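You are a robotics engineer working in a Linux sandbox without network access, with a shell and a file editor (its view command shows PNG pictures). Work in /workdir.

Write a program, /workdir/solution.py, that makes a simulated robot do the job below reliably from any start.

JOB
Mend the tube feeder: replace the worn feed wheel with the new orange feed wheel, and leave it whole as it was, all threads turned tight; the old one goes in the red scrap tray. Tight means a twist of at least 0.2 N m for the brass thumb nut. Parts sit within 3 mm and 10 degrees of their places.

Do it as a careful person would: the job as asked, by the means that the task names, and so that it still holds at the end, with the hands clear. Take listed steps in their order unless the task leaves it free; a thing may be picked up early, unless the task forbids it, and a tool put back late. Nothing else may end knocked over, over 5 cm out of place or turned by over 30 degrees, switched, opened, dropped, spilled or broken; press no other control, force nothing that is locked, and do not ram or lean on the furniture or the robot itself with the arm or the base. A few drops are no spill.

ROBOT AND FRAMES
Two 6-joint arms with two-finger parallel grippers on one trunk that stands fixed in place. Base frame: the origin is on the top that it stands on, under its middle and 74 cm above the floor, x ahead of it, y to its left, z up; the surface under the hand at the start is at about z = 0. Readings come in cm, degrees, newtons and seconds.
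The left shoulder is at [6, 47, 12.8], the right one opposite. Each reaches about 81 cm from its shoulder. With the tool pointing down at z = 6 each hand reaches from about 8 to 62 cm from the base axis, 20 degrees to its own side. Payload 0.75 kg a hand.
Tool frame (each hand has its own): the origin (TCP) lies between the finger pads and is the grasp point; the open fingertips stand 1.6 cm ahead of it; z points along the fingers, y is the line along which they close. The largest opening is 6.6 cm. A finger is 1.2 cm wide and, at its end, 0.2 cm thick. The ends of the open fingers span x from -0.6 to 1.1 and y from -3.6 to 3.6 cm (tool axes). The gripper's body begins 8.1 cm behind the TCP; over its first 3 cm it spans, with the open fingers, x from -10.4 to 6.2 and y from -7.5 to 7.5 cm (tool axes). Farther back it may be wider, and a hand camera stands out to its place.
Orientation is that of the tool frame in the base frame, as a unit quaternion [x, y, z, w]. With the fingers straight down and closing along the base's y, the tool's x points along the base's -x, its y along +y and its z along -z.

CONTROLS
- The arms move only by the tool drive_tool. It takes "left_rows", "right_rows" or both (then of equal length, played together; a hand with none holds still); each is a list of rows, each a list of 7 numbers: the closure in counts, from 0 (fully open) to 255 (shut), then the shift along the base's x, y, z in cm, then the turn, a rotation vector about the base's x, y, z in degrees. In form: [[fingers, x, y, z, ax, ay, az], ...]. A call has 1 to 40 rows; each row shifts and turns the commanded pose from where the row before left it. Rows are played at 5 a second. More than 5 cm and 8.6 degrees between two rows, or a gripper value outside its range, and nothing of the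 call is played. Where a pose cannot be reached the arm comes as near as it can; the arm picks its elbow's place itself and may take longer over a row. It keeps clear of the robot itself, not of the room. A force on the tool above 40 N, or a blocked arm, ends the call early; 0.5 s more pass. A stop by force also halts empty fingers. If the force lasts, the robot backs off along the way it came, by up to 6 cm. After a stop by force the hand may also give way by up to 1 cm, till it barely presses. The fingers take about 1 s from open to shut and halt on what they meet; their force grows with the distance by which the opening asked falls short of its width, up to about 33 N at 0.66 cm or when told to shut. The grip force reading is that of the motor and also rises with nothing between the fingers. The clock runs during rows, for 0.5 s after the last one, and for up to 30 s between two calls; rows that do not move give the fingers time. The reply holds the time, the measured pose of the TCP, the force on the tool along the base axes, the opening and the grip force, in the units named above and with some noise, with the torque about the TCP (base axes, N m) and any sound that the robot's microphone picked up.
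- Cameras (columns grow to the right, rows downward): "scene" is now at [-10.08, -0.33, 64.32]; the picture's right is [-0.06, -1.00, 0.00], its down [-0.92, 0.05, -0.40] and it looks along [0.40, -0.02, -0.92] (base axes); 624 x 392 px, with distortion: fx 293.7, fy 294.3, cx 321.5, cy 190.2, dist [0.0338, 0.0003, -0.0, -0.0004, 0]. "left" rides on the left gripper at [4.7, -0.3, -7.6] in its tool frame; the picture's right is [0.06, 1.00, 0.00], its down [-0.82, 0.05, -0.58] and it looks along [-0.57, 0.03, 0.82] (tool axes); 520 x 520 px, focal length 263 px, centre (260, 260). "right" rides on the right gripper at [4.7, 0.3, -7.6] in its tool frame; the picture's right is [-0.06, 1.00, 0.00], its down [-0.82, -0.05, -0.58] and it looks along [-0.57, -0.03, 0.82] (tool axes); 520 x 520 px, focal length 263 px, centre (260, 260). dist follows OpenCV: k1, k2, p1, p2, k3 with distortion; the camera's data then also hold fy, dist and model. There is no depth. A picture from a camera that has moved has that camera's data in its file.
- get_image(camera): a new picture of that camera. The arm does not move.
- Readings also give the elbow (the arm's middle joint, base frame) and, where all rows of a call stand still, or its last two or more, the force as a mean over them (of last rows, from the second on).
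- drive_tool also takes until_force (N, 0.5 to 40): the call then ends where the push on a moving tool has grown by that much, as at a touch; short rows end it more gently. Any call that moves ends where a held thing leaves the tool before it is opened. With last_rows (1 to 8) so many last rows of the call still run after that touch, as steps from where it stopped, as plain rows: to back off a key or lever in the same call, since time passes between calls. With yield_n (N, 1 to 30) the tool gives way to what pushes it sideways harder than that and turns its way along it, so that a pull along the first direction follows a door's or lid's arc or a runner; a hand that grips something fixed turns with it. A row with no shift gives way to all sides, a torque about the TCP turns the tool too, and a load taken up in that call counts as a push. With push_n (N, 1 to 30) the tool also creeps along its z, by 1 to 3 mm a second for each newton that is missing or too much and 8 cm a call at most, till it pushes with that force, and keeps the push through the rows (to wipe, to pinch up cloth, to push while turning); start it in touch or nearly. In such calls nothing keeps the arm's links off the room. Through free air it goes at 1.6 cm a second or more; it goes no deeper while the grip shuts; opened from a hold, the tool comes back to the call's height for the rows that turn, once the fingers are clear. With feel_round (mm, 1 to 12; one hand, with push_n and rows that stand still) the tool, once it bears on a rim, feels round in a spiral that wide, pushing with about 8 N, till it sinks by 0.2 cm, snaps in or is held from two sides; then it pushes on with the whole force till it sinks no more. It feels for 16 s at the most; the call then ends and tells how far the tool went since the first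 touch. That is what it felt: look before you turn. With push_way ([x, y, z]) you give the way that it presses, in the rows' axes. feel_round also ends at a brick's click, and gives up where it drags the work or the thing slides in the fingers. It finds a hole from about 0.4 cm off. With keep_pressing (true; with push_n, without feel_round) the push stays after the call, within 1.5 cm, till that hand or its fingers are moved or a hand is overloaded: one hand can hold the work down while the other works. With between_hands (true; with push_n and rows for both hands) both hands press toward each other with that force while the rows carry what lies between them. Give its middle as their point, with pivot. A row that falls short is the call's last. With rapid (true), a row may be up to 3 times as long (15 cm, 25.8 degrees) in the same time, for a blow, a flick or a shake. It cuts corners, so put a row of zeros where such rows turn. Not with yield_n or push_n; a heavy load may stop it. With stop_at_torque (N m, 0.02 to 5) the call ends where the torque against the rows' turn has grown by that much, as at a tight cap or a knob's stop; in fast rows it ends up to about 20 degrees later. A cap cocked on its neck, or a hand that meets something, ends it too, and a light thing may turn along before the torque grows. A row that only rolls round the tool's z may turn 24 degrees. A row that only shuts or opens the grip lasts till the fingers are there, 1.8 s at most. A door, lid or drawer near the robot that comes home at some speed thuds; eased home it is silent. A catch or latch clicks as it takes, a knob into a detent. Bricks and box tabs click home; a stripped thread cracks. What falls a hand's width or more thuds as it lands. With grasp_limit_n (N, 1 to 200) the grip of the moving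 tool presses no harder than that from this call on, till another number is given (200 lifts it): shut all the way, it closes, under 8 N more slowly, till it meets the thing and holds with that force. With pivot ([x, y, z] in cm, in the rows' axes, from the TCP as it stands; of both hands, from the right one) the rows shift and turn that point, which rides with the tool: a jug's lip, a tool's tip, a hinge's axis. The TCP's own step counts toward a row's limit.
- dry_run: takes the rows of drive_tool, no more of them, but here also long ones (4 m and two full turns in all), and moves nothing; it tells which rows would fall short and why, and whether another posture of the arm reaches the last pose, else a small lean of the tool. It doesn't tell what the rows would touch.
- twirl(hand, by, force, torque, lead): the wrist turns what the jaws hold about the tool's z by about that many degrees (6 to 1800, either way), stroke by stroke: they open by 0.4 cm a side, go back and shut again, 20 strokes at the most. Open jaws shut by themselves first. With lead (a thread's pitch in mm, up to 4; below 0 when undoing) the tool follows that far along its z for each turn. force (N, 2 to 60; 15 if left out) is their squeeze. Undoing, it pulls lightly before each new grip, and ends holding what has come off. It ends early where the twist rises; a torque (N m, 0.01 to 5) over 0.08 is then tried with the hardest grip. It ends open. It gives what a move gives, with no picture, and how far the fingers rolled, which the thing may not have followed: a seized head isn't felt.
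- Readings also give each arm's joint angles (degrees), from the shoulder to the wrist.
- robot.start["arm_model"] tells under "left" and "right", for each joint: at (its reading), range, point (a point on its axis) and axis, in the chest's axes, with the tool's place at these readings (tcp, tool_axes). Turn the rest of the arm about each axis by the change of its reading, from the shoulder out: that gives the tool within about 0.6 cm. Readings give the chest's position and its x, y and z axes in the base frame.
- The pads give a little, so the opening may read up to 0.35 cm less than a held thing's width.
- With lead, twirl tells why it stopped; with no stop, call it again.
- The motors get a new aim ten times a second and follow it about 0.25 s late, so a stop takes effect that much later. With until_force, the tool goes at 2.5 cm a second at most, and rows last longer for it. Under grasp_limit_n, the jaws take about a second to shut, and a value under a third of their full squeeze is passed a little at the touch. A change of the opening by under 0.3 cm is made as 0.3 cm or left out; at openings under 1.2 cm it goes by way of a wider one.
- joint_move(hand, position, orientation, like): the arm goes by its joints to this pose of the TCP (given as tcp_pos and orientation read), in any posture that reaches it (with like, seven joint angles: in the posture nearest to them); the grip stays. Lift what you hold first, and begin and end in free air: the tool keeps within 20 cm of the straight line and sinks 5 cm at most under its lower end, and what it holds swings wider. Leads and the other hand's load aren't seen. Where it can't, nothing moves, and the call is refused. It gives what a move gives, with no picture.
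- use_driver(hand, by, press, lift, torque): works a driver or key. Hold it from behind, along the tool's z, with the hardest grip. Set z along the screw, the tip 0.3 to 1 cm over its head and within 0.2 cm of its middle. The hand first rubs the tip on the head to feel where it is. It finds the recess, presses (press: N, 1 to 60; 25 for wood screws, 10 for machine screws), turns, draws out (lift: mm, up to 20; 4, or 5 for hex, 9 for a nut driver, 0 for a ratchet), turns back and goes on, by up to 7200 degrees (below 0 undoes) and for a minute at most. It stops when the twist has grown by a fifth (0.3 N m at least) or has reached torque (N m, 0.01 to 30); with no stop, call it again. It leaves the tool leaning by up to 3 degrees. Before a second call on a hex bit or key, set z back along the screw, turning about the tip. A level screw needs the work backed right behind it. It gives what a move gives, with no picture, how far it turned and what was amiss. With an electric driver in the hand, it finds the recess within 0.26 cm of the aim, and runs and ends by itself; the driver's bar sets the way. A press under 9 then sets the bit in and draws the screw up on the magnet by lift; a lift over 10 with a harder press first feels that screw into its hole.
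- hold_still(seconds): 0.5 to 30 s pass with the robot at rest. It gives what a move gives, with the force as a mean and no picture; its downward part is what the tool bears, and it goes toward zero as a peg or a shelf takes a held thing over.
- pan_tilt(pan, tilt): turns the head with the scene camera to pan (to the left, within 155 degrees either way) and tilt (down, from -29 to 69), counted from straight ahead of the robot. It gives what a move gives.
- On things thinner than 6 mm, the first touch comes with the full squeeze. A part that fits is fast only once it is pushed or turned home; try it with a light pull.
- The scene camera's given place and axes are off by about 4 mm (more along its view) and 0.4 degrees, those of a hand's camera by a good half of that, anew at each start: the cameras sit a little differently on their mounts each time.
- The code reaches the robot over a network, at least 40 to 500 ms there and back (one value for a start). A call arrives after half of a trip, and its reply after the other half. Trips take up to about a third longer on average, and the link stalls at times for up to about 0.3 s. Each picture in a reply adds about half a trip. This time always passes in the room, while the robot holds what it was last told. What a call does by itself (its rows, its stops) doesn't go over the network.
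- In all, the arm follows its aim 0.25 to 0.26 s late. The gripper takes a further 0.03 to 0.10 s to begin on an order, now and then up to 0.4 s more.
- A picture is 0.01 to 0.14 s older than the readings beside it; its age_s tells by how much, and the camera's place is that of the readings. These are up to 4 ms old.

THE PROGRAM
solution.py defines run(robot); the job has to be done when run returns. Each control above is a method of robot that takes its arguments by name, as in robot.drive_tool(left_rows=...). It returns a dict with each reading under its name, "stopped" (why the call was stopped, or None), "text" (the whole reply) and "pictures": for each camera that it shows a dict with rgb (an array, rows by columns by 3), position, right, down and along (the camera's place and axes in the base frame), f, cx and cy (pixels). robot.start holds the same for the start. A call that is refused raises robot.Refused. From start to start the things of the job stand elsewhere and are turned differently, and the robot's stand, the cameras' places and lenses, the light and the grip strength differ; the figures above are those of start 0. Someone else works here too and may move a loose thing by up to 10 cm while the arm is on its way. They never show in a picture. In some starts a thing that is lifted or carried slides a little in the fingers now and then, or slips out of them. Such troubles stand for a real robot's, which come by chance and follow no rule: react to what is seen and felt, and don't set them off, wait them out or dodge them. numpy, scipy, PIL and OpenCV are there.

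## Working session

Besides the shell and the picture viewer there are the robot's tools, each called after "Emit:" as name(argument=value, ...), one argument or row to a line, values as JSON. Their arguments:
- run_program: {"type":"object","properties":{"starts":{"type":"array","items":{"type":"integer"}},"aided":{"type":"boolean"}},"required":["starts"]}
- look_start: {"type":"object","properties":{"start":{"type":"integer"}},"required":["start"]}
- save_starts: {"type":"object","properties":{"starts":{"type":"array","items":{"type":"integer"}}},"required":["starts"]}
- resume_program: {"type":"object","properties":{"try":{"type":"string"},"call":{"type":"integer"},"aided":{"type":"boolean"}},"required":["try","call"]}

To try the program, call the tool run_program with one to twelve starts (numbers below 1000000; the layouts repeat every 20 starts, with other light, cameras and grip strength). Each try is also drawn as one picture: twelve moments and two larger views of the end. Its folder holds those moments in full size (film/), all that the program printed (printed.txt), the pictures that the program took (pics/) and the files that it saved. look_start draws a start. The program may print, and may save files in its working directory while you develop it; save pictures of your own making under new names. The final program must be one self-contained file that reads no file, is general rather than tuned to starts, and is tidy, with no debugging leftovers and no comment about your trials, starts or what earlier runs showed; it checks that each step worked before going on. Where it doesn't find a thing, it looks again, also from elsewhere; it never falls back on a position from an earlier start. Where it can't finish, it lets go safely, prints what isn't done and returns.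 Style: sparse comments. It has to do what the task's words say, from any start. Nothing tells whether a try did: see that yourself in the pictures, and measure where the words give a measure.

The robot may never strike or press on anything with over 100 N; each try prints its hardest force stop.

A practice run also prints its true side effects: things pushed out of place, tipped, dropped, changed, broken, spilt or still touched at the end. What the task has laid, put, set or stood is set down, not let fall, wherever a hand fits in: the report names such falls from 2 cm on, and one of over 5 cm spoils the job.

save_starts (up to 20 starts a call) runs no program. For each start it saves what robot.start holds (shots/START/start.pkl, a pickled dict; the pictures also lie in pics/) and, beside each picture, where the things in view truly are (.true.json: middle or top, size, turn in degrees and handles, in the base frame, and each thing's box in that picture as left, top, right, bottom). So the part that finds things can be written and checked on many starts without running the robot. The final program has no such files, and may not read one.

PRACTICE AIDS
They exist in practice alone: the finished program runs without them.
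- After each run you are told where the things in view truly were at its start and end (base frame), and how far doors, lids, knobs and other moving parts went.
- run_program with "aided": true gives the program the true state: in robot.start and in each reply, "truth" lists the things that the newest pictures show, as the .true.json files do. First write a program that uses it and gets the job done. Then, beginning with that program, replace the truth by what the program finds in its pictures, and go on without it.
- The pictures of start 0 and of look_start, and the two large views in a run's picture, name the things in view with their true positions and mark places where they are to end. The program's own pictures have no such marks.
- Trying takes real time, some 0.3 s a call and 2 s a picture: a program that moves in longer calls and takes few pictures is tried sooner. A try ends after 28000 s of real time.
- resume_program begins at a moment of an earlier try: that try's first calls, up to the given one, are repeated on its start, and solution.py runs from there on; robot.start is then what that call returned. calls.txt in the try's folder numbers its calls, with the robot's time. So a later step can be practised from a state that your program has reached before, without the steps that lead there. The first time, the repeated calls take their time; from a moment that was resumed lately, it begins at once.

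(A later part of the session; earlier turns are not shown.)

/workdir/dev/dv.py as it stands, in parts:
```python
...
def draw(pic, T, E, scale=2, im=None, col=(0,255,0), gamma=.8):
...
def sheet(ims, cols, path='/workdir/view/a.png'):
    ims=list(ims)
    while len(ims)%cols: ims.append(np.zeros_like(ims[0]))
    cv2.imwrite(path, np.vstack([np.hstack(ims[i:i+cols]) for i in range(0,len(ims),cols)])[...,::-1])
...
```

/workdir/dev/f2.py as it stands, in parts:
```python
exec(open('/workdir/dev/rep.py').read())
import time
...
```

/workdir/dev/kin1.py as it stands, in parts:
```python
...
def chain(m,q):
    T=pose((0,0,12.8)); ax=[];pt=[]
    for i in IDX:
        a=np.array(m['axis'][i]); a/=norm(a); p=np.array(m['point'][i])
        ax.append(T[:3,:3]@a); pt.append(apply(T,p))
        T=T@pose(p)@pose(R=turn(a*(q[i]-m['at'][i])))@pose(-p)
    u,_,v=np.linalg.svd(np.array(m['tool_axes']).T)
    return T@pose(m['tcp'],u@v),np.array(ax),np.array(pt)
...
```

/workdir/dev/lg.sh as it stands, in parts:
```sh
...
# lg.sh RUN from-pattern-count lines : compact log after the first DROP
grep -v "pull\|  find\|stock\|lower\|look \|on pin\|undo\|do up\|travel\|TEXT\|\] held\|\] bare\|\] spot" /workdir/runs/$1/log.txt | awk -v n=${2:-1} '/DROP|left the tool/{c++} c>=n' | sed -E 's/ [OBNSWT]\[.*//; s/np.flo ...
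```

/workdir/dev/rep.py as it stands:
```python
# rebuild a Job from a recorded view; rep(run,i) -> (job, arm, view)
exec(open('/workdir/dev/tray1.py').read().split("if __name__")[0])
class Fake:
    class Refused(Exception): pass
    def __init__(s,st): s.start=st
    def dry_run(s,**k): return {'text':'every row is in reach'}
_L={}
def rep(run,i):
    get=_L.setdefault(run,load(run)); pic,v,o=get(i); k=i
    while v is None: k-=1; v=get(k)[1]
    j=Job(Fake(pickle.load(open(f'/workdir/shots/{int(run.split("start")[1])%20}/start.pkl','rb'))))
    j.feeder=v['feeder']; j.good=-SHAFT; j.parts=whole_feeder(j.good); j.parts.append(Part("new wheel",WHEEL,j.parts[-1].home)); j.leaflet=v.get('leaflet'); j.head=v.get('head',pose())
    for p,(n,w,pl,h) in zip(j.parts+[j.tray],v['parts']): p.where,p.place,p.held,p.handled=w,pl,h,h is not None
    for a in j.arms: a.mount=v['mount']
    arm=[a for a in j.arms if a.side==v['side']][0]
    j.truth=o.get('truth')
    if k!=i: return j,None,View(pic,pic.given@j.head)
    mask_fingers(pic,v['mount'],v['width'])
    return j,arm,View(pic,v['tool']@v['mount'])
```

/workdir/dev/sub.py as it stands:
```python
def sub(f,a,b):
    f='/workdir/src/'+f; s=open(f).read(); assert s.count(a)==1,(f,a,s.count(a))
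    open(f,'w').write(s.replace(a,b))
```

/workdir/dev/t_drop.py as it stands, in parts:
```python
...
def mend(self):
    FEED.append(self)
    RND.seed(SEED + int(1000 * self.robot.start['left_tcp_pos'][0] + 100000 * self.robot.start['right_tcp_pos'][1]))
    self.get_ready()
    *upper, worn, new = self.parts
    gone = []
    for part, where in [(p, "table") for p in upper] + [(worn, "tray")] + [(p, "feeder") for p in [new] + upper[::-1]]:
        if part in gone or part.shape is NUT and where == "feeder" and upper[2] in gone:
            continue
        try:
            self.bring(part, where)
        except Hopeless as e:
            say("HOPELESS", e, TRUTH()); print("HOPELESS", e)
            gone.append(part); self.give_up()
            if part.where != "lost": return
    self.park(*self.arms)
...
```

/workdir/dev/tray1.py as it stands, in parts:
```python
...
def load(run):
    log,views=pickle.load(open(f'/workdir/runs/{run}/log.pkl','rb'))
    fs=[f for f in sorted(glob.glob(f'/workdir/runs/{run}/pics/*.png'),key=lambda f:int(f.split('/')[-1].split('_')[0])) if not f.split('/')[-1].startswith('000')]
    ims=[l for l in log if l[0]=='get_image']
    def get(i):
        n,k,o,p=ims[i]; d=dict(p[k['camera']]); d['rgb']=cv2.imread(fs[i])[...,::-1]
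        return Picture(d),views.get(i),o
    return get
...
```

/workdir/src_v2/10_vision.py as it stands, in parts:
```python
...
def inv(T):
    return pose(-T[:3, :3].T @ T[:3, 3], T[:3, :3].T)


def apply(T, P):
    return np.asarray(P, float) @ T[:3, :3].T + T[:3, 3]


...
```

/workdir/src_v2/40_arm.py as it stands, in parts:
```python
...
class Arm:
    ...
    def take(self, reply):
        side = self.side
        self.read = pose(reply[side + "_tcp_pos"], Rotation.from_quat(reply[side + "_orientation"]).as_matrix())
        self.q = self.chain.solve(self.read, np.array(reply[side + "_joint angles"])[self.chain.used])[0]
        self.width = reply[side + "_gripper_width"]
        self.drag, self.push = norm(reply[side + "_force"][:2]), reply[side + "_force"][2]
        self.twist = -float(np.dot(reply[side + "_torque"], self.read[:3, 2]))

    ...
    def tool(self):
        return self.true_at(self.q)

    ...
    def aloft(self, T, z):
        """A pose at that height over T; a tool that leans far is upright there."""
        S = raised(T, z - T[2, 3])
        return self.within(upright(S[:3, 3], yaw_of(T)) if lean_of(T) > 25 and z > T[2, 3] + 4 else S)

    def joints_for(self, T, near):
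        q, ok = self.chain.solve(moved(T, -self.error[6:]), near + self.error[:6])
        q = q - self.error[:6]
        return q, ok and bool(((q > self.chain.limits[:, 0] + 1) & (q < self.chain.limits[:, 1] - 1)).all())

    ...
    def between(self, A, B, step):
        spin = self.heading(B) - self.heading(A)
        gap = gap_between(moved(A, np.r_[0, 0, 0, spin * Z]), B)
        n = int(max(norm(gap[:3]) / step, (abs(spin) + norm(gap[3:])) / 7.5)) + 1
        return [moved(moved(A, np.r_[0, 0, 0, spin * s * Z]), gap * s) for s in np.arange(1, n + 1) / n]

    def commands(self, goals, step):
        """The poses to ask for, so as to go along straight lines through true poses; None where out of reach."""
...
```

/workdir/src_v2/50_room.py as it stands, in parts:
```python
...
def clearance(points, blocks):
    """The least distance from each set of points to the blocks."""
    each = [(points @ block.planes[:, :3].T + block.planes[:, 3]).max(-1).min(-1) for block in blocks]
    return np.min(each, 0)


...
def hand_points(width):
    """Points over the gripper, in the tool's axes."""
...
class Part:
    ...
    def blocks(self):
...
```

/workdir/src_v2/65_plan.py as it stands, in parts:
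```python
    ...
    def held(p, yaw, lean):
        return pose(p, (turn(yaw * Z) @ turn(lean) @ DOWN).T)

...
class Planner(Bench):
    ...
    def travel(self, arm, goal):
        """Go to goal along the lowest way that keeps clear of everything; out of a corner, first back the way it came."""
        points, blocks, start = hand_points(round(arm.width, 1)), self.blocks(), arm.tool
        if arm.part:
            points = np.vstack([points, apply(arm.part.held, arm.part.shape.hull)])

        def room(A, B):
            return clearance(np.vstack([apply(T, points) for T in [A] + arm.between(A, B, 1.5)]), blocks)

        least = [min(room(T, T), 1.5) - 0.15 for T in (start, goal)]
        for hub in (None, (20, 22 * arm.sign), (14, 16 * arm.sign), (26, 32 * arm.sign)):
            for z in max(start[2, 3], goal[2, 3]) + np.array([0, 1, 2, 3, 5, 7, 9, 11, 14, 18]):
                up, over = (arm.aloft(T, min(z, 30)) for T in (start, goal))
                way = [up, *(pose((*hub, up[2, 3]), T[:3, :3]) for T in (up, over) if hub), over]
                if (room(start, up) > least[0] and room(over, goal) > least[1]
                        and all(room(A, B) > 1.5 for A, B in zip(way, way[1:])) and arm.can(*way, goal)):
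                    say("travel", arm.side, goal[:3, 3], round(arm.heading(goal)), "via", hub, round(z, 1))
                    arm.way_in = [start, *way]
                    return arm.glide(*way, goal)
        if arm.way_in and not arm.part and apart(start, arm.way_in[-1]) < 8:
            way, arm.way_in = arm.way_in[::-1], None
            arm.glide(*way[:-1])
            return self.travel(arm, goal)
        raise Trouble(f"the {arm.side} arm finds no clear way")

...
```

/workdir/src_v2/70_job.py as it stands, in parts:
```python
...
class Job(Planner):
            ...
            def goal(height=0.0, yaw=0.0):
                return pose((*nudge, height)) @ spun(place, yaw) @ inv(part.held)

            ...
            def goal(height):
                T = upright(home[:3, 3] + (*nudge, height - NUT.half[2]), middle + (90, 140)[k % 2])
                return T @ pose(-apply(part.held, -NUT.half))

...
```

Emit:
run_program(
  starts=[40,41,42,43,44,45,46,47,48,49,50,51],
)

```text
start 40: the program ran to its end; ended at 909 s after 654 calls; force stops 0; side effects: none; picture: runs/019_start40/film.png
truly, at the start (base frame, cm): orange feed wheel middle [9.6, -1.2, 1.0], turned -19.0 degrees; orange feed wheel middle [18.0, 2.7, 6.6], turned -90.0 degrees; bearing bridge middle [18.0, 5.0, 9.8], turned -90.0 degrees; brass thumb nut middle [18.0, 13.0, 11.3], turned -90.0 degrees; brass thumb nut middle [18.0, -3.0, 11.3], turned -90.0 degrees; worn feed wheel middle [18.0, 7.3, 6.6], turned -90.0 degrees; scrap top [20.0, -22.0, 0.4], turned -90.0 degrees; leaflet middle [41.6, 17.4, 13.3], turned -75.0 degrees; red scrap tray middle [20.0, -22.0, 1.5], turned -90.0 degrees
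truly, at the end (base frame, cm): orange feed wheel middle [18.0, 7.3, 6.6], turned 30.0 degrees; orange feed wheel middle [18.0, 2.7, 6.6], turned -90.0 degrees; bearing bridge middle [18.0, 5.0, 9.8], turned -90.0 degrees; brass thumb nut middle [18.0, 13.0, 11.3], turned 55.0 degrees; brass thumb nut middle [18.0, -3.0, 11.3], turned 47.0 degrees; worn feed wheel middle [20.0, -22.1, 1.4], turned -120.0 degrees; scrap top [20.0, -22.0, 0.4], turned -90.0 degrees; red scrap tray middle [20.0, -22.0, 1.5], turned -90.0 degrees; leaflet middle [41.6, 17.4, 13.3], turned -75.0 degrees
The feeder is mended.

start 41: the program ran to its end; ended at 962 s after 682 calls; force stops 0; side effects: none; picture: runs/019_start41/film.png
truly, at the start (base frame, cm): orange feed wheel middle [16.0, 2.3, 1.0], turned -108.0 degrees; orange feed wheel middle [33.0, -12.3, 6.6], turned -90.0 degrees; bearing bridge middle [33.0, -10.0, 9.8], turned -90.0 degrees; brass thumb nut middle [33.0, -2.0, 11.3], turned -90.0 degrees; brass thumb nut middle [33.0, -18.0, 11.3], turned -90.0 degrees; worn feed wheel middle [33.0, -7.7, 6.6], turned -90.0 degrees; scrap top [35.0, -37.0, 0.4], turned -90.0 degrees; red scrap tray middle [35.0, -37.0, 1.5], turned -90.0 degrees; leaflet middle [53.5, -9.1, 13.3], turned -88.0 degrees
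truly, at the end (base frame, cm): orange feed wheel middle [33.0, -7.7, 6.6], turned -90.0 degrees; black spacer middle [33.0, -7.7, 8.4], turned -60.0 degrees; orange feed wheel middle [33.0, -12.3, 6.6], turned -90.0 degrees; black spacer middle [33.0, -12.3, 8.4], turned -90.0 degrees; bearing bridge middle [15.4, 0.0, 0.5], turned 60.0 degrees; brass thumb nut middle [21.5, -6.1, 1.0], turned 19.0 degrees; brass thumb nut middle [21.7, -18.2, 1.0], turned 3.0 degrees; worn feed wheel middle [35.2, -37.0, 1.4], turned -166.0 degrees; scrap top [35.0, -37.0, 0.4], turned -90.0 degrees; red scrap tray middle [35.0, -37.0, 1.5], turned -90.0 degrees
Trying the bridge again: the bridge doesn't go onto its pin
Trying the bridge again: the bridge isn't as it was seen
Trying the bridge again: the bridge doesn't go onto its pin
Trying the bridge again: the right arm finds no clear way
Trying the bridge again: the right arm finds no clear way
Trying the bridge again: the right arm finds no clear way
Trying the bridge again: the right arm finds no clear way
Trying the bridge again: the right arm finds no clear way
Trying the bridge again: the right arm finds no clear way
Trying the bridge again: the right arm finds no clear way
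Trying the bridge again: the right arm finds no clear way
Trying the bridge again: the right arm finds no clear way
Trying the bridge again: the right arm finds no clear way
Stopped: the bridge didn't get to its place.
Not done: the left thumb nut is not refitted.
Not done: the right thumb nut is not refitted.
Not done: the bridge is not refitted.

start 42: the program ran to its end; ended at 990 s after 688 calls; force stops 0; side effects: none; picture: runs/019_start42/film.png
truly, at the start (base frame, cm): orange feed wheel middle [10.1, 21.9, 1.0], turned 2.0 degrees; orange feed wheel middle [13.0, -2.3, 6.6], turned -90.0 degrees; bearing bridge middle [13.0, 0.0, 9.8], turned -90.0 degrees; brass thumb nut middle [13.0, 8.0, 11.3], turned -90.0 degrees; brass thumb nut middle [13.0, -8.0, 11.3], turned -90.0 degrees; worn feed wheel middle [13.0, 2.3, 6.6], turned -90.0 degrees; scrap top [15.0, -27.0, 0.4], turned -90.0 degrees; leaflet middle [46.8, -11.6, 13.3], turned -103.0 degrees; red scrap tray middle [15.0, -27.0, 1.5], turned -90.0 degrees
truly, at the end (base frame, cm): orange feed wheel middle [13.0, 2.3, 6.6], turned -30.0 degrees; orange feed wheel middle [13.0, -2.3, 6.6], turned -90.0 degrees; bearing bridge middle [13.0, 0.0, 9.8], turned -90.0 degrees; brass thumb nut middle [13.0, 8.0, 11.3], turned 85.0 degrees; brass thumb nut middle [13.0, -8.0, 11.3], turned 14.0 degrees; worn feed wheel middle [15.1, -27.0, 1.4], turned -120.0 degrees; scrap top [15.0, -27.0, 0.4], turned -90.0 degrees; red scrap tray middle [15.0, -27.0, 1.5], turned -90.0 degrees; leaflet middle [46.8, -11.6, 13.3], turned -103.0 degrees
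Trying the right thumb nut again: it slipped out of the fingers
The feeder is mended.

start 43: the program ran to its end; ended at 948 s after 651 calls; force stops 0; side effects: none; picture: runs/019_start43/film.png
truly, at the start (base frame, cm): orange feed wheel middle [36.3, 23.2, 1.0], turned 163.0 degrees; orange feed wheel middle [23.0, 2.7, 6.6], turned -90.0 degrees; bearing bridge middle [23.0, 5.0, 9.8], turned -90.0 degrees; brass thumb nut middle [23.0, 13.0, 11.3], turned -90.0 degrees; brass thumb nut middle [23.0, -3.0, 11.3], turned -90.0 degrees; worn feed wheel middle [23.0, 7.3, 6.6], turned -90.0 degrees; scrap top [25.0, -22.0, 0.4], turned -90.0 degrees; leaflet middle [55.1, -5.3, 13.3], turned -69.0 degrees; red scrap tray middle [25.0, -22.0, 1.5], turned -90.0 degrees
truly, at the end (base frame, cm): orange feed wheel middle [23.0, 7.3, 6.6], turned 90.0 degrees; orange feed wheel middle [23.0, 2.7, 6.6], turned -90.0 degrees; bearing bridge middle [23.0, 5.0, 9.8], turned -90.0 degrees; brass thumb nut middle [23.0, 13.0, 11.3], turned 67.0 degrees; brass thumb nut middle [23.0, -3.0, 11.3], turned 112.0 degrees; worn feed wheel middle [24.8, -21.8, 1.4], turned -121.0 degrees; scrap top [24.7, -21.9, 0.4], turned -90.0 degrees; red scrap tray middle [24.7, -21.9, 1.5], turned -90.0 degrees
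The feeder is mended.

start 44: the program ran to its end; ended at 892 s after 627 calls; force stops 0; side effects: none; picture: runs/019_start44/film.png
truly, at the start (base frame, cm): orange feed wheel middle [12.6, 0.5, 1.0], turned -32.0 degrees; orange feed wheel middle [23.0, 2.7, 6.6], turned -90.0 degrees; bearing bridge middle [23.0, 5.0, 9.8], turned -90.0 degrees; brass thumb nut middle [23.0, 13.0, 11.3], turned -90.0 degrees; brass thumb nut middle [23.0, -3.0, 11.3], turned -90.0 degrees; worn feed wheel middle [23.0, 7.3, 6.6], turned -90.0 degrees; scrap top [25.0, -22.0, 0.4], turned -90.0 degrees; leaflet middle [49.8, 13.2, 13.3], turned -106.0 degrees; red scrap tray middle [25.0, -22.0, 1.5], turned -90.0 degrees
truly, at the end (base frame, cm): orange feed wheel middle [23.0, 7.3, 6.6], turned 30.0 degrees; orange feed wheel middle [23.0, 2.7, 6.6], turned -90.0 degrees; bearing bridge middle [23.0, 5.0, 9.8], turned -90.0 degrees; brass thumb nut middle [23.0, 13.0, 11.3], turned 50.0 degrees; brass thumb nut middle [23.0, -3.0, 11.3], turned 40.0 degrees; worn feed wheel middle [24.9, -21.9, 1.4], turned -120.0 degrees; scrap top [24.7, -21.8, 0.4], turned -90.0 degrees; red scrap tray middle [24.7, -21.8, 1.5], turned -90.0 degrees; leaflet middle [49.8, 13.2, 13.3], turned -106.0 degrees
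The feeder is mended.

start 45: the program ran to its end; ended at 1250 s after 648 calls; force stops 0; side effects: none; picture: runs/019_start45/film.png
truly, at the start (base frame, cm): orange feed wheel middle [16.9, 3.9, 1.0], turned 175.0 degrees; orange feed wheel middle [28.0, -7.3, 6.6], turned -90.0 degrees; bearing bridge middle [28.0, -5.0, 9.8], turned -90.0 degrees; brass thumb nut middle [28.0, 3.0, 11.3], turned -90.0 degrees; brass thumb nut middle [28.0, -13.0, 11.3], turned -90.0 degrees; worn feed wheel middle [28.0, -2.7, 6.6], turned -90.0 degrees; scrap top [30.0, -32.0, 0.4], turned -90.0 degrees; red scrap tray middle [30.0, -32.0, 1.5], turned -90.0 degrees; leaflet middle [54.8, -18.7, 13.3], turned -91.0 degrees
truly, at the end (base frame, cm): orange feed wheel middle [28.0, -2.7, 6.6], turned 30.0 degrees; orange feed wheel middle [28.0, -7.3, 6.6], turned -90.0 degrees; bearing bridge middle [28.0, -5.0, 9.8], turned -90.0 degrees; brass thumb nut middle [28.0, 3.0, 11.3], turned 64.0 degrees; brass thumb nut middle [28.0, -13.0, 11.3], turned 177.0 degrees; worn feed wheel middle [30.2, -31.9, 1.4], turned -150.0 degrees; scrap top [30.0, -32.0, 0.4], turned -90.0 degrees; red scrap tray middle [30.0, -32.0, 1.5], turned -90.0 degrees; leaflet middle [54.8, -18.7, 13.3], turned -91.0 degrees
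The feeder is mended.

start 46: the program ran to its end; ended at 939 s after 618 calls; force stops 0; side effects: none; picture: runs/019_start46/film.png
truly, at the start (base frame, cm): orange feed wheel middle [3.7, 30.9, 1.0], turned -66.0 degrees; orange feed wheel middle [13.0, 7.7, 6.6], turned -90.0 degrees; bearing bridge middle [13.0, 10.0, 9.8], turned -90.0 degrees; brass thumb nut middle [13.0, 18.0, 11.3], turned -90.0 degrees; brass thumb nut middle [13.0, 2.0, 11.3], turned -90.0 degrees; worn feed wheel middle [13.0, 12.3, 6.6], turned -90.0 degrees; scrap top [15.0, -17.0, 0.4], turned -90.0 degrees; leaflet middle [34.9, 13.4, 13.3], turned -84.0 degrees
truly, at the end (base frame, cm): orange feed wheel middle [13.0, 12.3, 6.6], turned -90.0 degrees; orange feed wheel middle [13.0, 7.7, 6.6], turned -90.0 degrees; bearing bridge middle [13.0, 10.0, 9.8], turned -90.0 degrees; brass thumb nut middle [13.0, 18.0, 11.3], turned 59.0 degrees; brass thumb nut middle [13.0, 2.0, 11.3], turned 42.0 degrees; worn feed wheel middle [15.0, -17.2, 1.4], turned -75.0 degrees; scrap top [15.0, -17.0, 0.4], turned -90.0 degrees; leaflet middle [34.9, 13.4, 13.3], turned -84.0 degrees; red scrap tray middle [15.0, -17.0, 1.5], turned -90.0 degrees
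The feeder is mended.

start 47: the program ran to its end; ended at 925 s after 638 calls; force stops 0; side effects: none; picture: runs/019_start47/film.png
truly, at the start (base frame, cm): orange feed wheel middle [26.3, 29.2, 1.0], turned -11.0 degrees; orange feed wheel middle [28.0, -7.3, 6.6], turned -90.0 degrees; bearing bridge middle [28.0, -5.0, 9.8], turned -90.0 degrees; brass thumb nut middle [28.0, 3.0, 11.3], turned -90.0 degrees; brass thumb nut middle [28.0, -13.0, 11.3], turned -90.0 degrees; worn feed wheel middle [28.0, -2.7, 6.6], turned -90.0 degrees; scrap top [30.0, -32.0, 0.4], turned -90.0 degrees; red scrap tray middle [30.0, -32.0, 1.5], turned -90.0 degrees; leaflet middle [63.2, -2.2, 13.3], turned -73.0 degrees
truly, at the end (base frame, cm): orange feed wheel middle [28.0, -2.7, 6.6], turned -90.0 degrees; orange feed wheel middle [28.0, -7.3, 6.6], turned -90.0 degrees; bearing bridge middle [28.0, -5.0, 9.8], turned -90.0 degrees; brass thumb nut middle [28.0, 3.0, 11.3], turned 58.0 degrees; brass thumb nut middle [28.0, -13.0, 11.3], turned 54.0 degrees; worn feed wheel middle [30.2, -32.0, 1.4], turned -152.0 degrees; scrap top [30.0, -32.0, 0.4], turned -90.0 degrees; red scrap tray middle [30.0, -32.0, 1.5], turned -90.0 degrees
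The feeder is mended.

start 48: the program ran to its end; ended at 995 s after 609 calls; force stops 0; side effects: none; picture: runs/019_start48/film.png
truly, at the start (base frame, cm): orange feed wheel middle [14.3, 23.4, 1.0], turned -117.0 degrees; orange feed wheel middle [18.0, 2.7, 6.6], turned -90.0 degrees; bearing bridge middle [18.0, 5.0, 9.8], turned -90.0 degrees; brass thumb nut middle [18.0, 13.0, 11.3], turned -90.0 degrees; brass thumb nut middle [18.0, -3.0, 11.3], turned -90.0 degrees; worn feed wheel middle [18.0, 7.3, 6.6], turned -90.0 degrees; scrap top [20.0, -22.0, 0.4], turned -90.0 degrees; leaflet middle [49.0, -6.1, 13.3], turned -95.0 degrees; red scrap tray middle [20.0, -22.0, 1.5], turned -90.0 degrees
truly, at the end (base frame, cm): orange feed wheel middle [18.0, 7.3, 6.6], turned -89.0 degrees; orange feed wheel middle [18.0, 2.7, 6.6], turned -90.0 degrees; bearing bridge middle [18.0, 5.0, 9.8], turned -90.0 degrees; brass thumb nut middle [18.0, 13.0, 11.3], turned 47.0 degrees; brass thumb nut middle [18.0, -3.0, 11.3], turned 49.0 degrees; worn feed wheel middle [20.2, -21.9, 1.4], turned -120.0 degrees; scrap top [20.0, -22.0, 0.4], turned -90.0 degrees; red scrap tray middle [20.0, -22.0, 1.5], turned -90.0 degrees; leaflet middle [49.0, -6.1, 13.3], turned -95.0 degrees
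The feeder is mended.

start 49: the program ran to its end; ended at 1010 s after 580 calls; force stops 0; side effects: none; picture: runs/019_start49/film.png
truly, at the start (base frame, cm): orange feed wheel middle [22.0, 29.0, 1.0], turned -60.0 degrees; orange feed wheel middle [23.0, 2.7, 6.6], turned -90.0 degrees; bearing bridge middle [23.0, 5.0, 9.8], turned -90.0 degrees; brass thumb nut middle [23.0, 13.0, 11.3], turned -90.0 degrees; brass thumb nut middle [23.0, -3.0, 11.3], turned -90.0 degrees; worn feed wheel middle [23.0, 7.3, 6.6], turned -90.0 degrees; scrap top [25.0, -22.0, 0.4], turned -90.0 degrees; leaflet middle [52.8, -5.6, 13.3], turned -86.0 degrees; red scrap tray middle [25.0, -22.0, 1.5], turned -90.0 degrees
truly, at the end (base frame, cm): orange feed wheel middle [23.0, 7.3, 6.6], turned -90.0 degrees; orange feed wheel middle [23.0, 2.7, 6.6], turned -90.0 degrees; bearing bridge middle [23.0, 5.0, 9.8], turned -90.0 degrees; brass thumb nut middle [23.0, 13.0, 11.3], turned 42.0 degrees; brass thumb nut middle [23.0, -3.0, 11.3], turned 44.0 degrees; worn feed wheel middle [25.2, -22.0, 1.4], turned -120.0 degrees; scrap top [25.0, -22.0, 0.4], turned -90.0 degrees; red scrap tray middle [25.0, -22.0, 1.5], turned -90.0 degrees
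The feeder is mended.

start 50: the program ran to its end; ended at 964 s after 646 calls; force stops 0; side effects: none; picture: runs/019_start50/film.png
truly, at the start (base frame, cm): orange feed wheel middle [30.8, 23.2, 1.0], turned 100.0 degrees; orange feed wheel middle [28.0, -2.3, 6.6], turned -90.0 degrees; bearing bridge middle [28.0, 0.0, 9.8], turned -90.0 degrees; brass thumb nut middle [28.0, 8.0, 11.3], turned -90.0 degrees; brass thumb nut middle [28.0, -8.0, 11.3], turned -90.0 degrees; worn feed wheel middle [28.0, 2.3, 6.6], turned -90.0 degrees; scrap top [30.0, -27.0, 0.4], turned -90.0 degrees; leaflet middle [54.6, 12.9, 13.3], turned -71.0 degrees; red scrap tray middle [30.0, -27.0, 1.5], turned -90.0 degrees
truly, at the end (base frame, cm): orange feed wheel middle [28.0, 2.3, 6.6], turned 30.0 degrees; orange feed wheel middle [28.0, -2.3, 6.6], turned -90.0 degrees; bearing bridge middle [28.0, 0.0, 9.8], turned -90.0 degrees; brass thumb nut middle [28.0, 8.0, 11.3], turned 54.0 degrees; brass thumb nut middle [28.0, -8.0, 11.3], turned 59.0 degrees; worn feed wheel middle [30.1, -26.9, 1.4], turned -135.0 degrees; scrap top [30.0, -27.0, 0.4], turned -90.0 degrees; red scrap tray middle [30.0, -27.0, 1.5], turned -90.0 degrees; leaflet middle [54.6, 12.9, 13.3], turned -71.0 degrees
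The feeder is mended.

start 51: the program ran to its end; ended at 935 s after 597 calls; force stops 0; side effects: none; picture: runs/019_start51/film.png
truly, at the start (base frame, cm): orange feed wheel middle [7.7, 30.9, 1.0], turned 76.0 degrees; orange feed wheel middle [13.0, 2.7, 6.6], turned -90.0 degrees; bearing bridge middle [13.0, 5.0, 9.8], turned -90.0 degrees; brass thumb nut middle [13.0, 13.0, 11.3], turned -90.0 degrees; brass thumb nut middle [13.0, -3.0, 11.3], turned -90.0 degrees; worn feed wheel middle [13.0, 7.3, 6.6], turned -90.0 degrees; scrap top [15.0, -22.0, 0.4], turned -90.0 degrees; leaflet middle [47.0, 13.0, 13.3], turned -82.0 degrees; red scrap tray middle [15.0, -22.0, 1.5], turned -90.0 degrees
truly, at the end (base frame, cm): orange feed wheel middle [13.0, 7.3, 6.6], turned 30.0 degrees; orange feed wheel middle [13.0, 2.7, 6.6], turned -90.0 degrees; bearing bridge middle [13.0, 5.0, 9.8], turned -90.0 degrees; brass thumb nut middle [13.0, 13.0, 11.3], turned 75.0 degrees; brass thumb nut middle [13.0, -3.0, 11.3], turned 35.0 degrees; worn feed wheel middle [15.0, -21.8, 1.4], turned -105.0 degrees; scrap top [15.0, -22.0, 0.4], turned -90.0 degrees; red scrap tray middle [15.0, -22.0, 1.5], turned -90.0 degrees; leaflet middle [47.0, 13.0, 13.3], turned -82.0 degrees
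Trying the bridge again: it slipped out of the fingers
The feeder is mended.
```

```bash
cd /workdir && awk '/bring bridge table -> feeder/{c=1} c' runs/019_start41/log.txt | grep -v "  find\|stock\|pull" | sed -E 's/np.float64//g' | head -64 | cut -c1-175; grep "check\|seated" runs/019_start41/log.txt | head -5
```

```text
[379 p67] ==== bring bridge table -> feeder robot 567s real 780s
[380 p67] travel right [ 20. -35.  26.] 0 via None 26.0
[383 p68] grasp bridge right 0.2 yaw 90 lean 0 tool lean 0
[385 p68] travel right [ 14.22 -17.96   6.4 ] 90 via None 26.9
[387 p69] look right False 1.0 15 [ 0.04  0.01  0.04  0.03 -0.02 -0.02] at [-19.19  -8.5    6.58] 90 
[387 p69]   fallen pale 0.0 0.69/0.61/139/0 0.55/0.50/106/0 0.48/0.46/93/0 0.71/0.63/143/5 0.55/0.51/107/3 0.50/0.47/96/6 [ 14.74 -17.51   0.42]
[387 p69] note bridge table 0.0 [ 14.74 -17.51   0.42] 1 0
[390 p70] look right False 1.0 7 [ 0.02  0.04  0.02  0.12 -0.01 -0.11] at [-18.71  -7.46   5.28] 91 
[390 p70]   fallen pale 0.0 0.55/0.51/106/0 0.55/0.50/106/0 0.55/0.51/106/3 0.55/0.51/106/3 [ 14.89 -17.6    0.39]
[390 p70] note bridge table 0.0 [ 14.89 -17.6    0.39] 1 0
[393 p71] look right False 0.0 0 [-0. -0.  0.  0.  0. -0.] at [-18.48  -7.67   2.48] 91 
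[393 p71]   fallen pale 0.0 0.56/0.51/107/0 0.56/0.51/106/0 0.49/0.47/93/0 0.56/0.52/107/1 0.56/0.52/107/1 0.50/0.48/94/9 [ 14.9  -17.56   0.43]
[393 p71] note bridge table 0.0 [ 14.9  -17.56   0.43] 1 0
[398 p72] held bridge 0.57 111 [-0.51 -0.01  1.33] change [-0.76 -0.01  0.03 -0.15  0.71 -0.03] 2.73
[398 p72] look right False 1.0 14 [ 0.06  0.02  0.05  0.08 -0.03 -0.08] at [-18.61  -7.52   6.06] 91 
[400 p72] travel right [ 33.43 -10.29  14.03] 90 via None 15.0
[402 p73] held bridge 0.49 96 [-1.   -0.    1.25] change [-0.49  0.01 -0.08 -0.    1.57  0.12] 2.73
[402 p73] look right True 0.9 89 [-0.04 -0.02 -0.08  0.21 -0.32 -0.04] at [ 0.11 -0.42 13.32] 90 
[405 p74] held bridge 0.47 98 [-1.57 -0.    1.11] change [-0.57 -0.   -0.14  1.7   3.76  0.22] 2.73
[405 p74] look right True 0.92 85 [ 0.03  0.02 -0.02  0.12 -0.02  0.02] at [-0.06 -1.03 13.63] 91 
[412 p75] held bridge 0.54 116 [-1.76  0.    1.3 ] change [-0.2   0.01  0.18 -1.55 -4.24 -0.16] 2.73
[412 p75] look right True 0.96 78 [ 0.01  0.   -0.05  0.12  0.32  0.18] at [ 0.05 -1.64 12.91] 90 
[416 p76] held bridge 0.55 115 [-1.69 -0.01  1.18] change [ 0.08 -0.01 -0.12 -0.43  1.19 -0.1 ] 2.73
[416 p76] look right True 0.97 84 [ 0.03 -0.02 -0.01  0.09  0.2  -0.02] at [ 0.06 -1.83 13.21] 90 
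[423 p76]   lower 1.9 2.03 2.2 [ 0.1  -0.04]
[424 p76]   lower 1.5 1.65 1.6 [-0.05  0.11]
[425 p76]   lower 1.1 1.47 4.1 [0.03 0.2 ]
[426 p76]   lower 0.7 1.36 11.5 [0.04 0.23]
[426 p76] seat bridge (0, 0) 1.36
[427 p77] held bridge 0.49 104 [-1.78  0.02  1.05] change [-0.09  0.02 -0.13  1.84  3.91  0.62] 2.73
[427 p77] look right True 0.97 81 [ 0.01 -0.02 -0.04  0.09 -0.08  0.07] at [ 0.04 -1.53 12.22] 90 
[427 p77] seated? [ 0.03  0.32  1.49 -3.5  -2.09 -0.8 ]
[429 p78] held bridge 0.54 115 [-1.76 -0.02  1.26] change [ 0.02 -0.03  0.2  -0.66 -5.63 -0.86] 2.73
[429 p78] look right True 0.95 82 [ 0.    0.   -0.01 -0.02  0.04  0.03] at [ 0.14 -1.77 13.31] 91 
[433 p79] held bridge 0.54 115 [-1.75 -0.01  1.21] change [ 0.01  0.01 -0.04 -0.18  1.01  0.06] 2.73
[433 p79] look right True 0.97 83 [ 0.05 -0.04  0.03  0.17  0.13 -0.12] at [ 0.07 -1.78 13.21] 90 
[434 p79]   lower 1.85 1.79 -0.9 [ 0.15 -0.07]
[435 p79]   lower 1.45 1.59 -0.4 [ 0.09 -0.05]
[436 p79]   lower 1.05 1.25 6.5 [0.11 0.01]
[437 p79]   lower 0.65 1.25 11.9 [0.11 0.01]
[437 p79] seat bridge (0, 0) 1.25
[438 p80] held bridge 0.53 114 [-1.74 -0.02  1.23] change [ 0.01 -0.01  0.01 -0.3  -1.49 -0.17] 2.73
[438 p80] look right True 0.97 87 [-0.06  0.01  0.01  0.03 -0.19  0.02] at [ 0.05 -1.78 12.2 ] 90 
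[438 p80] seated? [ 0.11  0.02  1.26  2.23 -0.12  0.16]
[440 p81] held bridge 0.54 116 [-1.77 -0.01  1.21] change [-0.03  0.01 -0.02  0.17  0.86  0.17] 2.73
[440 p81] look right True 0.98 88 [ 0.   -0.02  0.01  0.09 -0.16 -0.06] at [ 0.15 -1.89 13.76] 89 
[447 p82] held bridge 0.51 106 [-1.66  0.01  1.01] change [ 0.11  0.02 -0.2   1.19  4.4   0.65] 2.73
[447 p82] look right True 0.98 86 [-0.03 -0.03  0.01  0.13 -0.12 -0.09] at [ 0.23 -1.77 13.57] 90 
[452 p83] held bridge 0.52 109 [-1.68 -0.01  1.16] change [-0.02 -0.03  0.16 -1.1  -4.86 -0.73] 2.73
[452 p83] look right True 0.96 80 [-0.05 -0.01  0.    0.05 -0.13  0.11] at [ 0.19 -1.76 12.76] 91 
[456 p83]   lower 1.82 1.96 0.1 [-0.02  0.03]
[457 p83]   lower 1.42 1.71 -0.1 [0.02 0.06]
[458 p83]   lower 1.02 1.46 4.5 [0.04 0.08]
[459 p83]   lower 0.62 1.25 10.8 [0.02 0.11]
[459 p83] seat bridge (0.15, 0) 1.25
[460 p84] held bridge 0.49 108 [-1.85 -0.    1.33] change [-0.17  0.01  0.17 -0.47 -3.07  0.03] 2.73
[460 p84] look right True 0.97 90 [-0.04  0.    0.01  0.04 -0.37  0.  ] at [ 0.13 -1.59 12.2 ] 90 
[460 p84] seated? [ 0.17  0.3   1.11  3.55  0.2  -0.13]
[463 p85] held bridge 0.55 118 [-1.74 -0.01  1.14] change [ 0.11 -0.   -0.19  0.42  2.56  0.02] 2.73
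[463 p85] look right True 0.95 93 [-0.01 -0.03  0.    0.09 -0.21 -0.1 ] at [-0.05 -1.89 13.93] 90 
[470 p86] held bridge 0.54 114 [-1.63 -0.01  1.04] change [ 0.11 -0.   -0.1   0.19  0.29 -0.02] 2.73
[470 p86] look right True 0.98 83 [ 0.01  0.01  0.    0.11 -0.06  0.04] at [-0.16 -1.7  13.07] 90 
[471 p86]   lower 1.85 2.03 0.7 [0.11 0.01]
[472 p86]   lower 1.45 1.63 1.7 [0.1  0.02]
[327 p56] seated? [ 0.03  0.04 -0.03 -0.3   0.28  0.13]
[331 p57] check new wheel 0.75 113 [ 0.02  0.04 -0.05  0.31  0.06  0.84]
[375 p66] seated? [ 0.01  0.01  0.17  1.48 -1.06 30.01]
[379 p67] check spacer 0.78 75 [-0.    0.06  0.07  0.29 -0.01 -0.  ]
[427 p77] seated? [ 0.03  0.32  1.49 -3.5  -2.09 -0.8 ]
```

```bash
cd /workdir && grep "p69\]\|p68\]\|p70\]" runs/019_start41/log.txt | grep "pale\|bridge" | cut -c1-170; grep "lay spot bridge\|note bridge\|stock bridge" runs/019_start41/log.txt | head -7 | cut -c1-140; cat > dev/f5.py <<'E'
exec(open('/workdir/dev/rep.py').read())
out=[]
run=sys.argv[1]; k=int(sys.argv[3])
for i in eval(sys.argv[2]):
    j,arm,view=rep(run,i); part=j.parts[k]
    T=inv(arm.mount)@part.held if part.where=='hand' else inv(view.cam)@part.place
    im=draw(view.pic,T,part.shape.edges(inv(T)[:3,3]),1); out.append(im[::-1,::-1])
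sheet(out,3)
E
python3 dev/f5.py 019_start41 "[69,70,71,72,73,76]" 2
```

```text
[382 p68]   find pale 1.0 0.91 244 [ 14.23 -18.21   0.46] 0.3
[382 p68]   find pale 1.0 0.91 244 [ 14.22 -18.21   0.47] 0.3
[382 p68] stock bridge 1.5 [ 14.22 -18.21   0.47] 0
[383 p68] grasp bridge right 0.2 yaw 90 lean 0 tool lean 0
[387 p69]   find pale 0.63 0.61 140 [ 14.74 -17.51   0.42] 0.8
[387 p69]   find pale 0.61 0.46 93 [ 14.77 -19.48   0.42] 0.8
[387 p69]   find pale 0.64 0.5 106 [ 14.75 -18.48   0.41] 0.8
[387 p69]   fallen pale 0.0 0.69/0.61/139/0 0.55/0.50/106/0 0.48/0.46/93/0 0.71/0.63/143/5 0.55/0.51/107/3 0.50/0.47/96/6 [ 14.74 -17.51   0.42]
[387 p69] note bridge table 0.0 [ 14.74 -17.51   0.42] 1 0
[390 p70]   find pale 0.64 0.5 106 [ 14.89 -17.61   0.39] 0.9
[390 p70]   find pale 0.64 0.51 106 [ 14.89 -17.6    0.39] 0.9
[390 p70]   fallen pale 0.0 0.55/0.51/106/0 0.55/0.50/106/0 0.55/0.51/106/3 0.55/0.51/106/3 [ 14.89 -17.6    0.39]
[390 p70] note bridge table 0.0 [ 14.89 -17.6    0.39] 1 0
[197 p28] lay spot bridge 3.0 [ 14.  -18.    0.5] tilt 0 yaw 90 lean 1
[211 p31] note bridge table 0.0 [ 13.99 -18.08   0.36] 0 0
[214 p32] stock bridge 1.5 [ 14.23 -18.21   0.47] 0
[250 p40] stock bridge 1.5 [ 14.23 -18.21   0.46] 0
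[284 p48] stock bridge 1.5 [ 14.23 -18.21   0.46] 0
[334 p58] stock bridge 1.5 [ 14.23 -18.21   0.47] 0
[382 p68] stock bridge 1.5 [ 14.22 -18.21   0.47] 0
```

View /workdir/view/a.png

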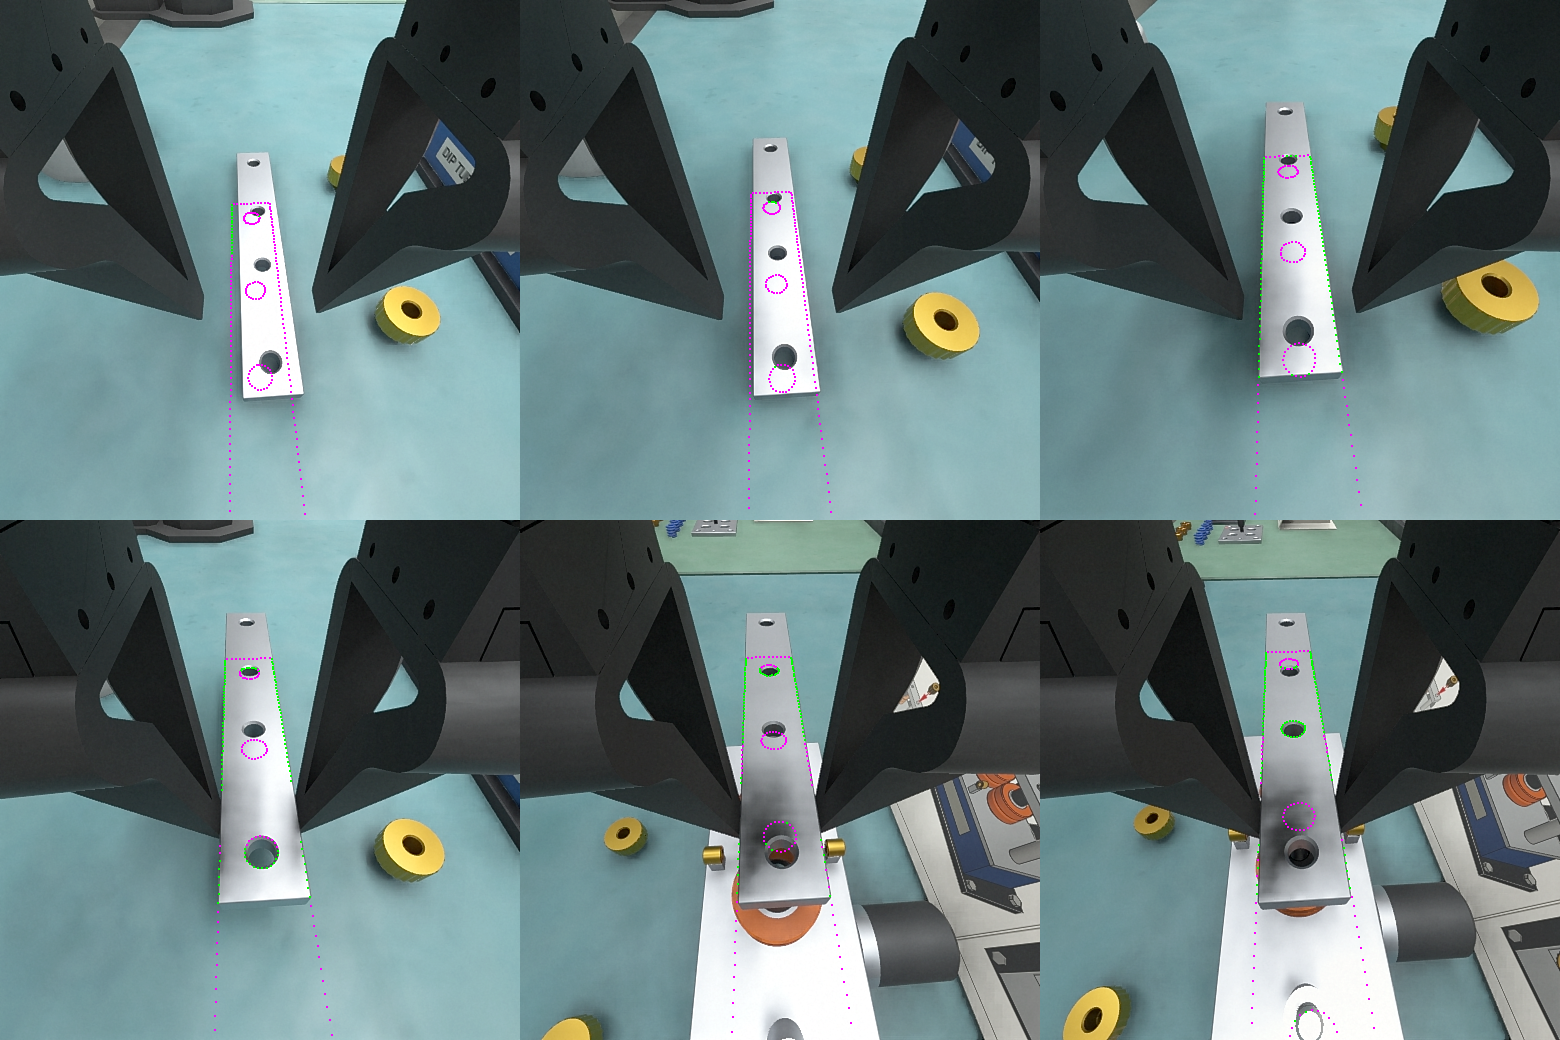

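```bash
cd /workdir && awk '/TROUBLE/{c=1} c' runs/019_start41/log.txt | grep -v "  find\|stock\|pull\|lower\|\] look\|\] held\|seat" | sed -E 's/np.float64//g' | head -40 | cut -c1-165; tail -5 runs/019_start41/log.txt | cut -c1-200; cat runs/019_start41/calls.txt | tail -3
```

```text
[509 p94] TROUBLE the bridge doesn't go onto its pin 
[509 p94] ==== bring bridge hand -> feeder robot 715s real 986s
[510 p94] travel right [ 20. -35.  26.] 0 via None 26.0
[513 p95] lay spot bridge 3.1 [ 14.  -20.    0.5] tilt 0 yaw 105 lean 2
[514 p95] travel right [ 14.46 -21.75   6.36] 105 via None 26.6
[516 p96] bare 0.9918717604417068
[527 p98]   fallen pale 0.0 0.62/0.55/135/0 0.62/0.55/135/0 0.62/0.55/136/0 0.62/0.55/136/0 [ 14.01 -19.86   0.37]
[527 p98] note bridge table 0.0 [ 14.01 -19.86   0.37] 15 0
[527 p98] ==== bring bridge table -> feeder robot 745s real 1030s
[528 p98] travel right [ 20. -35.  26.] 0 via None 26.0
[531 p99] grasp bridge right 0.3 yaw 105 lean 0 tool lean 0
[533 p99] travel right [ 14.19 -19.87   6.4 ] 105 via None 26.3
[535 p100]   fallen pale 0.0 0.66/0.59/132/0 0.66/0.59/132/0 0.67/0.59/133/0 0.67/0.59/133/0 [ 14.04 -19.85   0.37]
[535 p100] note bridge table 0.0 [ 14.04 -19.85   0.37] 15 0
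[538 p101] note bridge table 0.0 [ 14.32 -21.     0.38] 15 0
[538 p101] TROUBLE the bridge isn't as it was seen 
[538 p101] ==== bring bridge table -> feeder robot 764s real 1049s
[539 p101] travel right [ 20. -35.  26.] 0 via None 26.0
[542 p102] grasp bridge right 4.3 yaw -75 lean 0 tool lean 0
[544 p102] travel right [ 14.34 -20.37   6.4 ] -75 via None 26.2
[546 p103]   fallen pale 0.0 0.59/0.54/110/0 0.56/0.51/110/0 0.48/0.46/91/0 0.59/0.54/111/0 0.56/0.51/108/0 0.48/0.46/91/0 [ 14.   -19.88   0.36]
[546 p103] note bridge table 0.0 [ 14.   -19.88   0.36] 15 0
[551 p104]   fallen pale 0.0 0.61/0.55/115/0 0.55/0.50/112/0 0.49/0.47/94/0 0.61/0.55/115/0 0.57/0.51/116/7 0.50/0.47/95/0 [ 13.99 -19.85   0.37]
[551 p104] note bridge table 0.0 [ 13.99 -19.85   0.37] 15 0
[554 p105]   fallen pale 0.0 0.60/0.54/111/0 0.53/0.49/105/0 0.47/0.46/90/0 0.60/0.54/112/1 0.53/0.49/105/0 0.48/0.46/91/0 [ 14.03 -19.9    0.39]
[554 p105] note bridge table 0.0 [ 14.03 -19.9    0.39] 15 0
[564 p106] travel right [33.47 -9.93 14.37] -90 via None 15.4
[666 p128] TROUBLE the bridge doesn't go onto its pin 
[666 p128] ==== bring bridge hand -> feeder robot 909s real 1237s
[666 p128] TROUBLE the right arm finds no clear way 
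[666 p128] ==== bring bridge hand -> feeder robot 909s real 1240s
[666 p128] TROUBLE the right arm finds no clear way 
[666 p128] ==== bring bridge hand -> feeder robot 909s real 1242s
[666 p128] TROUBLE the right arm finds no clear way 
[666 p128] ==== bring bridge hand -> feeder robot 909s real 1244s
[666 p128] TROUBLE the right arm finds no clear way 
[666 p128] ==== bring bridge hand -> feeder robot 909s real 1246s
[666 p128] TROUBLE the right arm finds no clear way 
[666 p128] ==== bring bridge hand -> feeder robot 909s real 1249s
[666 p128] TROUBLE the right arm finds no clear way 
[680 p131]   find pale 0.67 0.54 111 [18.05  4.21  0.46] 150.1
[680 p131]   fallen pale 0.0 0.60/0.54/111/0 0.52/0.48/104/0 0.48/0.46/90/0 0.60/0.54/111/0 0.52/0.48/103/0 0.48/0.46/90/0 [18.05  4.21  0.46]
[680 p131] note bridge table 0.0 [18.05  4.21  0.46] 150 0
[681 p131] travel right [ 20. -35.  26.] 0 via None 26.0
[682 p131] END robot 962s real 1314s
680 954.7 s get_image
681 955.5 s dry_run
682 962.0 s drive_tool
```

```bash
cd /workdir && cat > dev/f2.py <<'E'
exec(open('/workdir/dev/rep.py').read())
j,arm,view=rep('019_start41',128); part=j.parts[2]; arm.part=part
log,views=pickle.load(open('/workdir/runs/019_start41/log.pkl','rb'))
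arm.take([l for l in log[:666] if 'right_tcp_pos' in l[2]][-1][2]); arm.aim=arm.tool
print(arm.q,arm.chain.limits.T,arm.tool[:3,3],arm.yaw,part.held[:3,3])
points=np.vstack([hand_points(2.7),apply(part.held,part.shape.hull)]); blocks=j.blocks()
def room(A,B): return clearance(np.vstack([apply(T, points) for T in [A] + arm.between(A, B, 1.5)]), blocks)
s=arm.tool
for z in (26,30):
    up,over=arm.aloft(s,z),arm.aloft(arm.rest,z)
    print(up[:3,3],room(s,s),room(s,up),room(up,over),room(over,arm.rest),arm.commands([up],4) is not None,arm.commands([up,over],4) is not None,arm.joints_for(up,arm.q))
E
python3 dev/f2.py
```

```text
[ 59.08  35.69  57.02 -13.44 105.65 146.58] [[-175. -104.    2. -175. -105. -175.]
 [ 175.   70.  178.  175.  126.  175.]] [33.47 -9.83 13.86] -88.80770037373736 [0.29 0.02 1.43]
[ 32.52 -11.12  26.  ] 0.35561030552461226 0.35561030552461226 6.875534214293989 6.875534214293989 False False (array([ 59.25,  37.46,  30.17, -16.9 , 129.94, 139.4 ]), False)
[ 30.85 -13.37  30.  ] 0.35561030552461226 0.35561030552461226 9.663930580413968 6.875534214293989 False False (array([ 59.59,  32.5 ,  30.73, -17.97, 134.22, 138.02]), False)
```

```bash
cd /workdir && python3 - <<'E'
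exec(open('/workdir/dev/sub.py').read())
f='65_plan.py'
sub(f,'''        for hub in (None, (20, 22 * arm.sign), (14, 16 * arm.sign), (26, 32 * arm.sign)):
            for z in max(start[2, 3], goal[2, 3]) + np.array([0, 1, 2, 3, 5, 7, 9, 11, 14, 18]):
                up, over = (arm.aloft(T, min(z, 30)) for T in (start, goal))
''','''        low, high = sorted((start[2, 3], goal[2, 3]))
        heights = [high + more for more in (0, 1, 2, 3, 5, 7, 9, 11, 14, 18) if high + more < 31 or not more]
        for hub in (None, (20, 22 * arm.sign), (14, 16 * arm.sign), (26, 32 * arm.sign)):
            for z in [*heights, *np.arange(high - 3, low, -3)]:
                up, over = (arm.aloft(T, max(z, T[2, 3])) for T in (start, goal))
''')
E
sed -n '/def find(self/,/return found/p' src/25_find.py >/dev/null; grep -h "  find" runs/019_start*/log.txt | awk '{c=$4; s=$5; sh=$6; if (s>0.3 && sh>0.42) {k=c" "int(s*10)/10; n[k]++; t[k]+=sh}} END{for(k in n) print k, n[k], t[k]/n[k]}' | sort
```

```text
black 0.6 6 0.713333
black 0.7 8 0.70625
black 0.8 28 0.700357
black 0.9 43 0.744884
black 1 86 0.84814
brass 0.7 2 0.625
brass 0.8 32 0.83875
brass 0.9 173 0.825376
brass 1 329 0.809514
orange 0.6 22 0.847727
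orange 0.7 15 0.864
orange 0.8 14 0.86
orange 0.9 60 0.9025
orange 1 134 0.870597
pale 0.5 6 0.516667
pale 0.6 15 0.522667
pale 0.7 16 0.588125
pale 0.8 4 0.86
pale 0.9 28 0.86
pale 1 176 0.915568
red 0.4 32 0.439375
red 0.5 133 0.566617
red 0.6 44 0.726364
red 0.7 80 0.794375
red 0.8 14 0.756429
red 0.9 51 0.843333
red 1 21 0.896667
```

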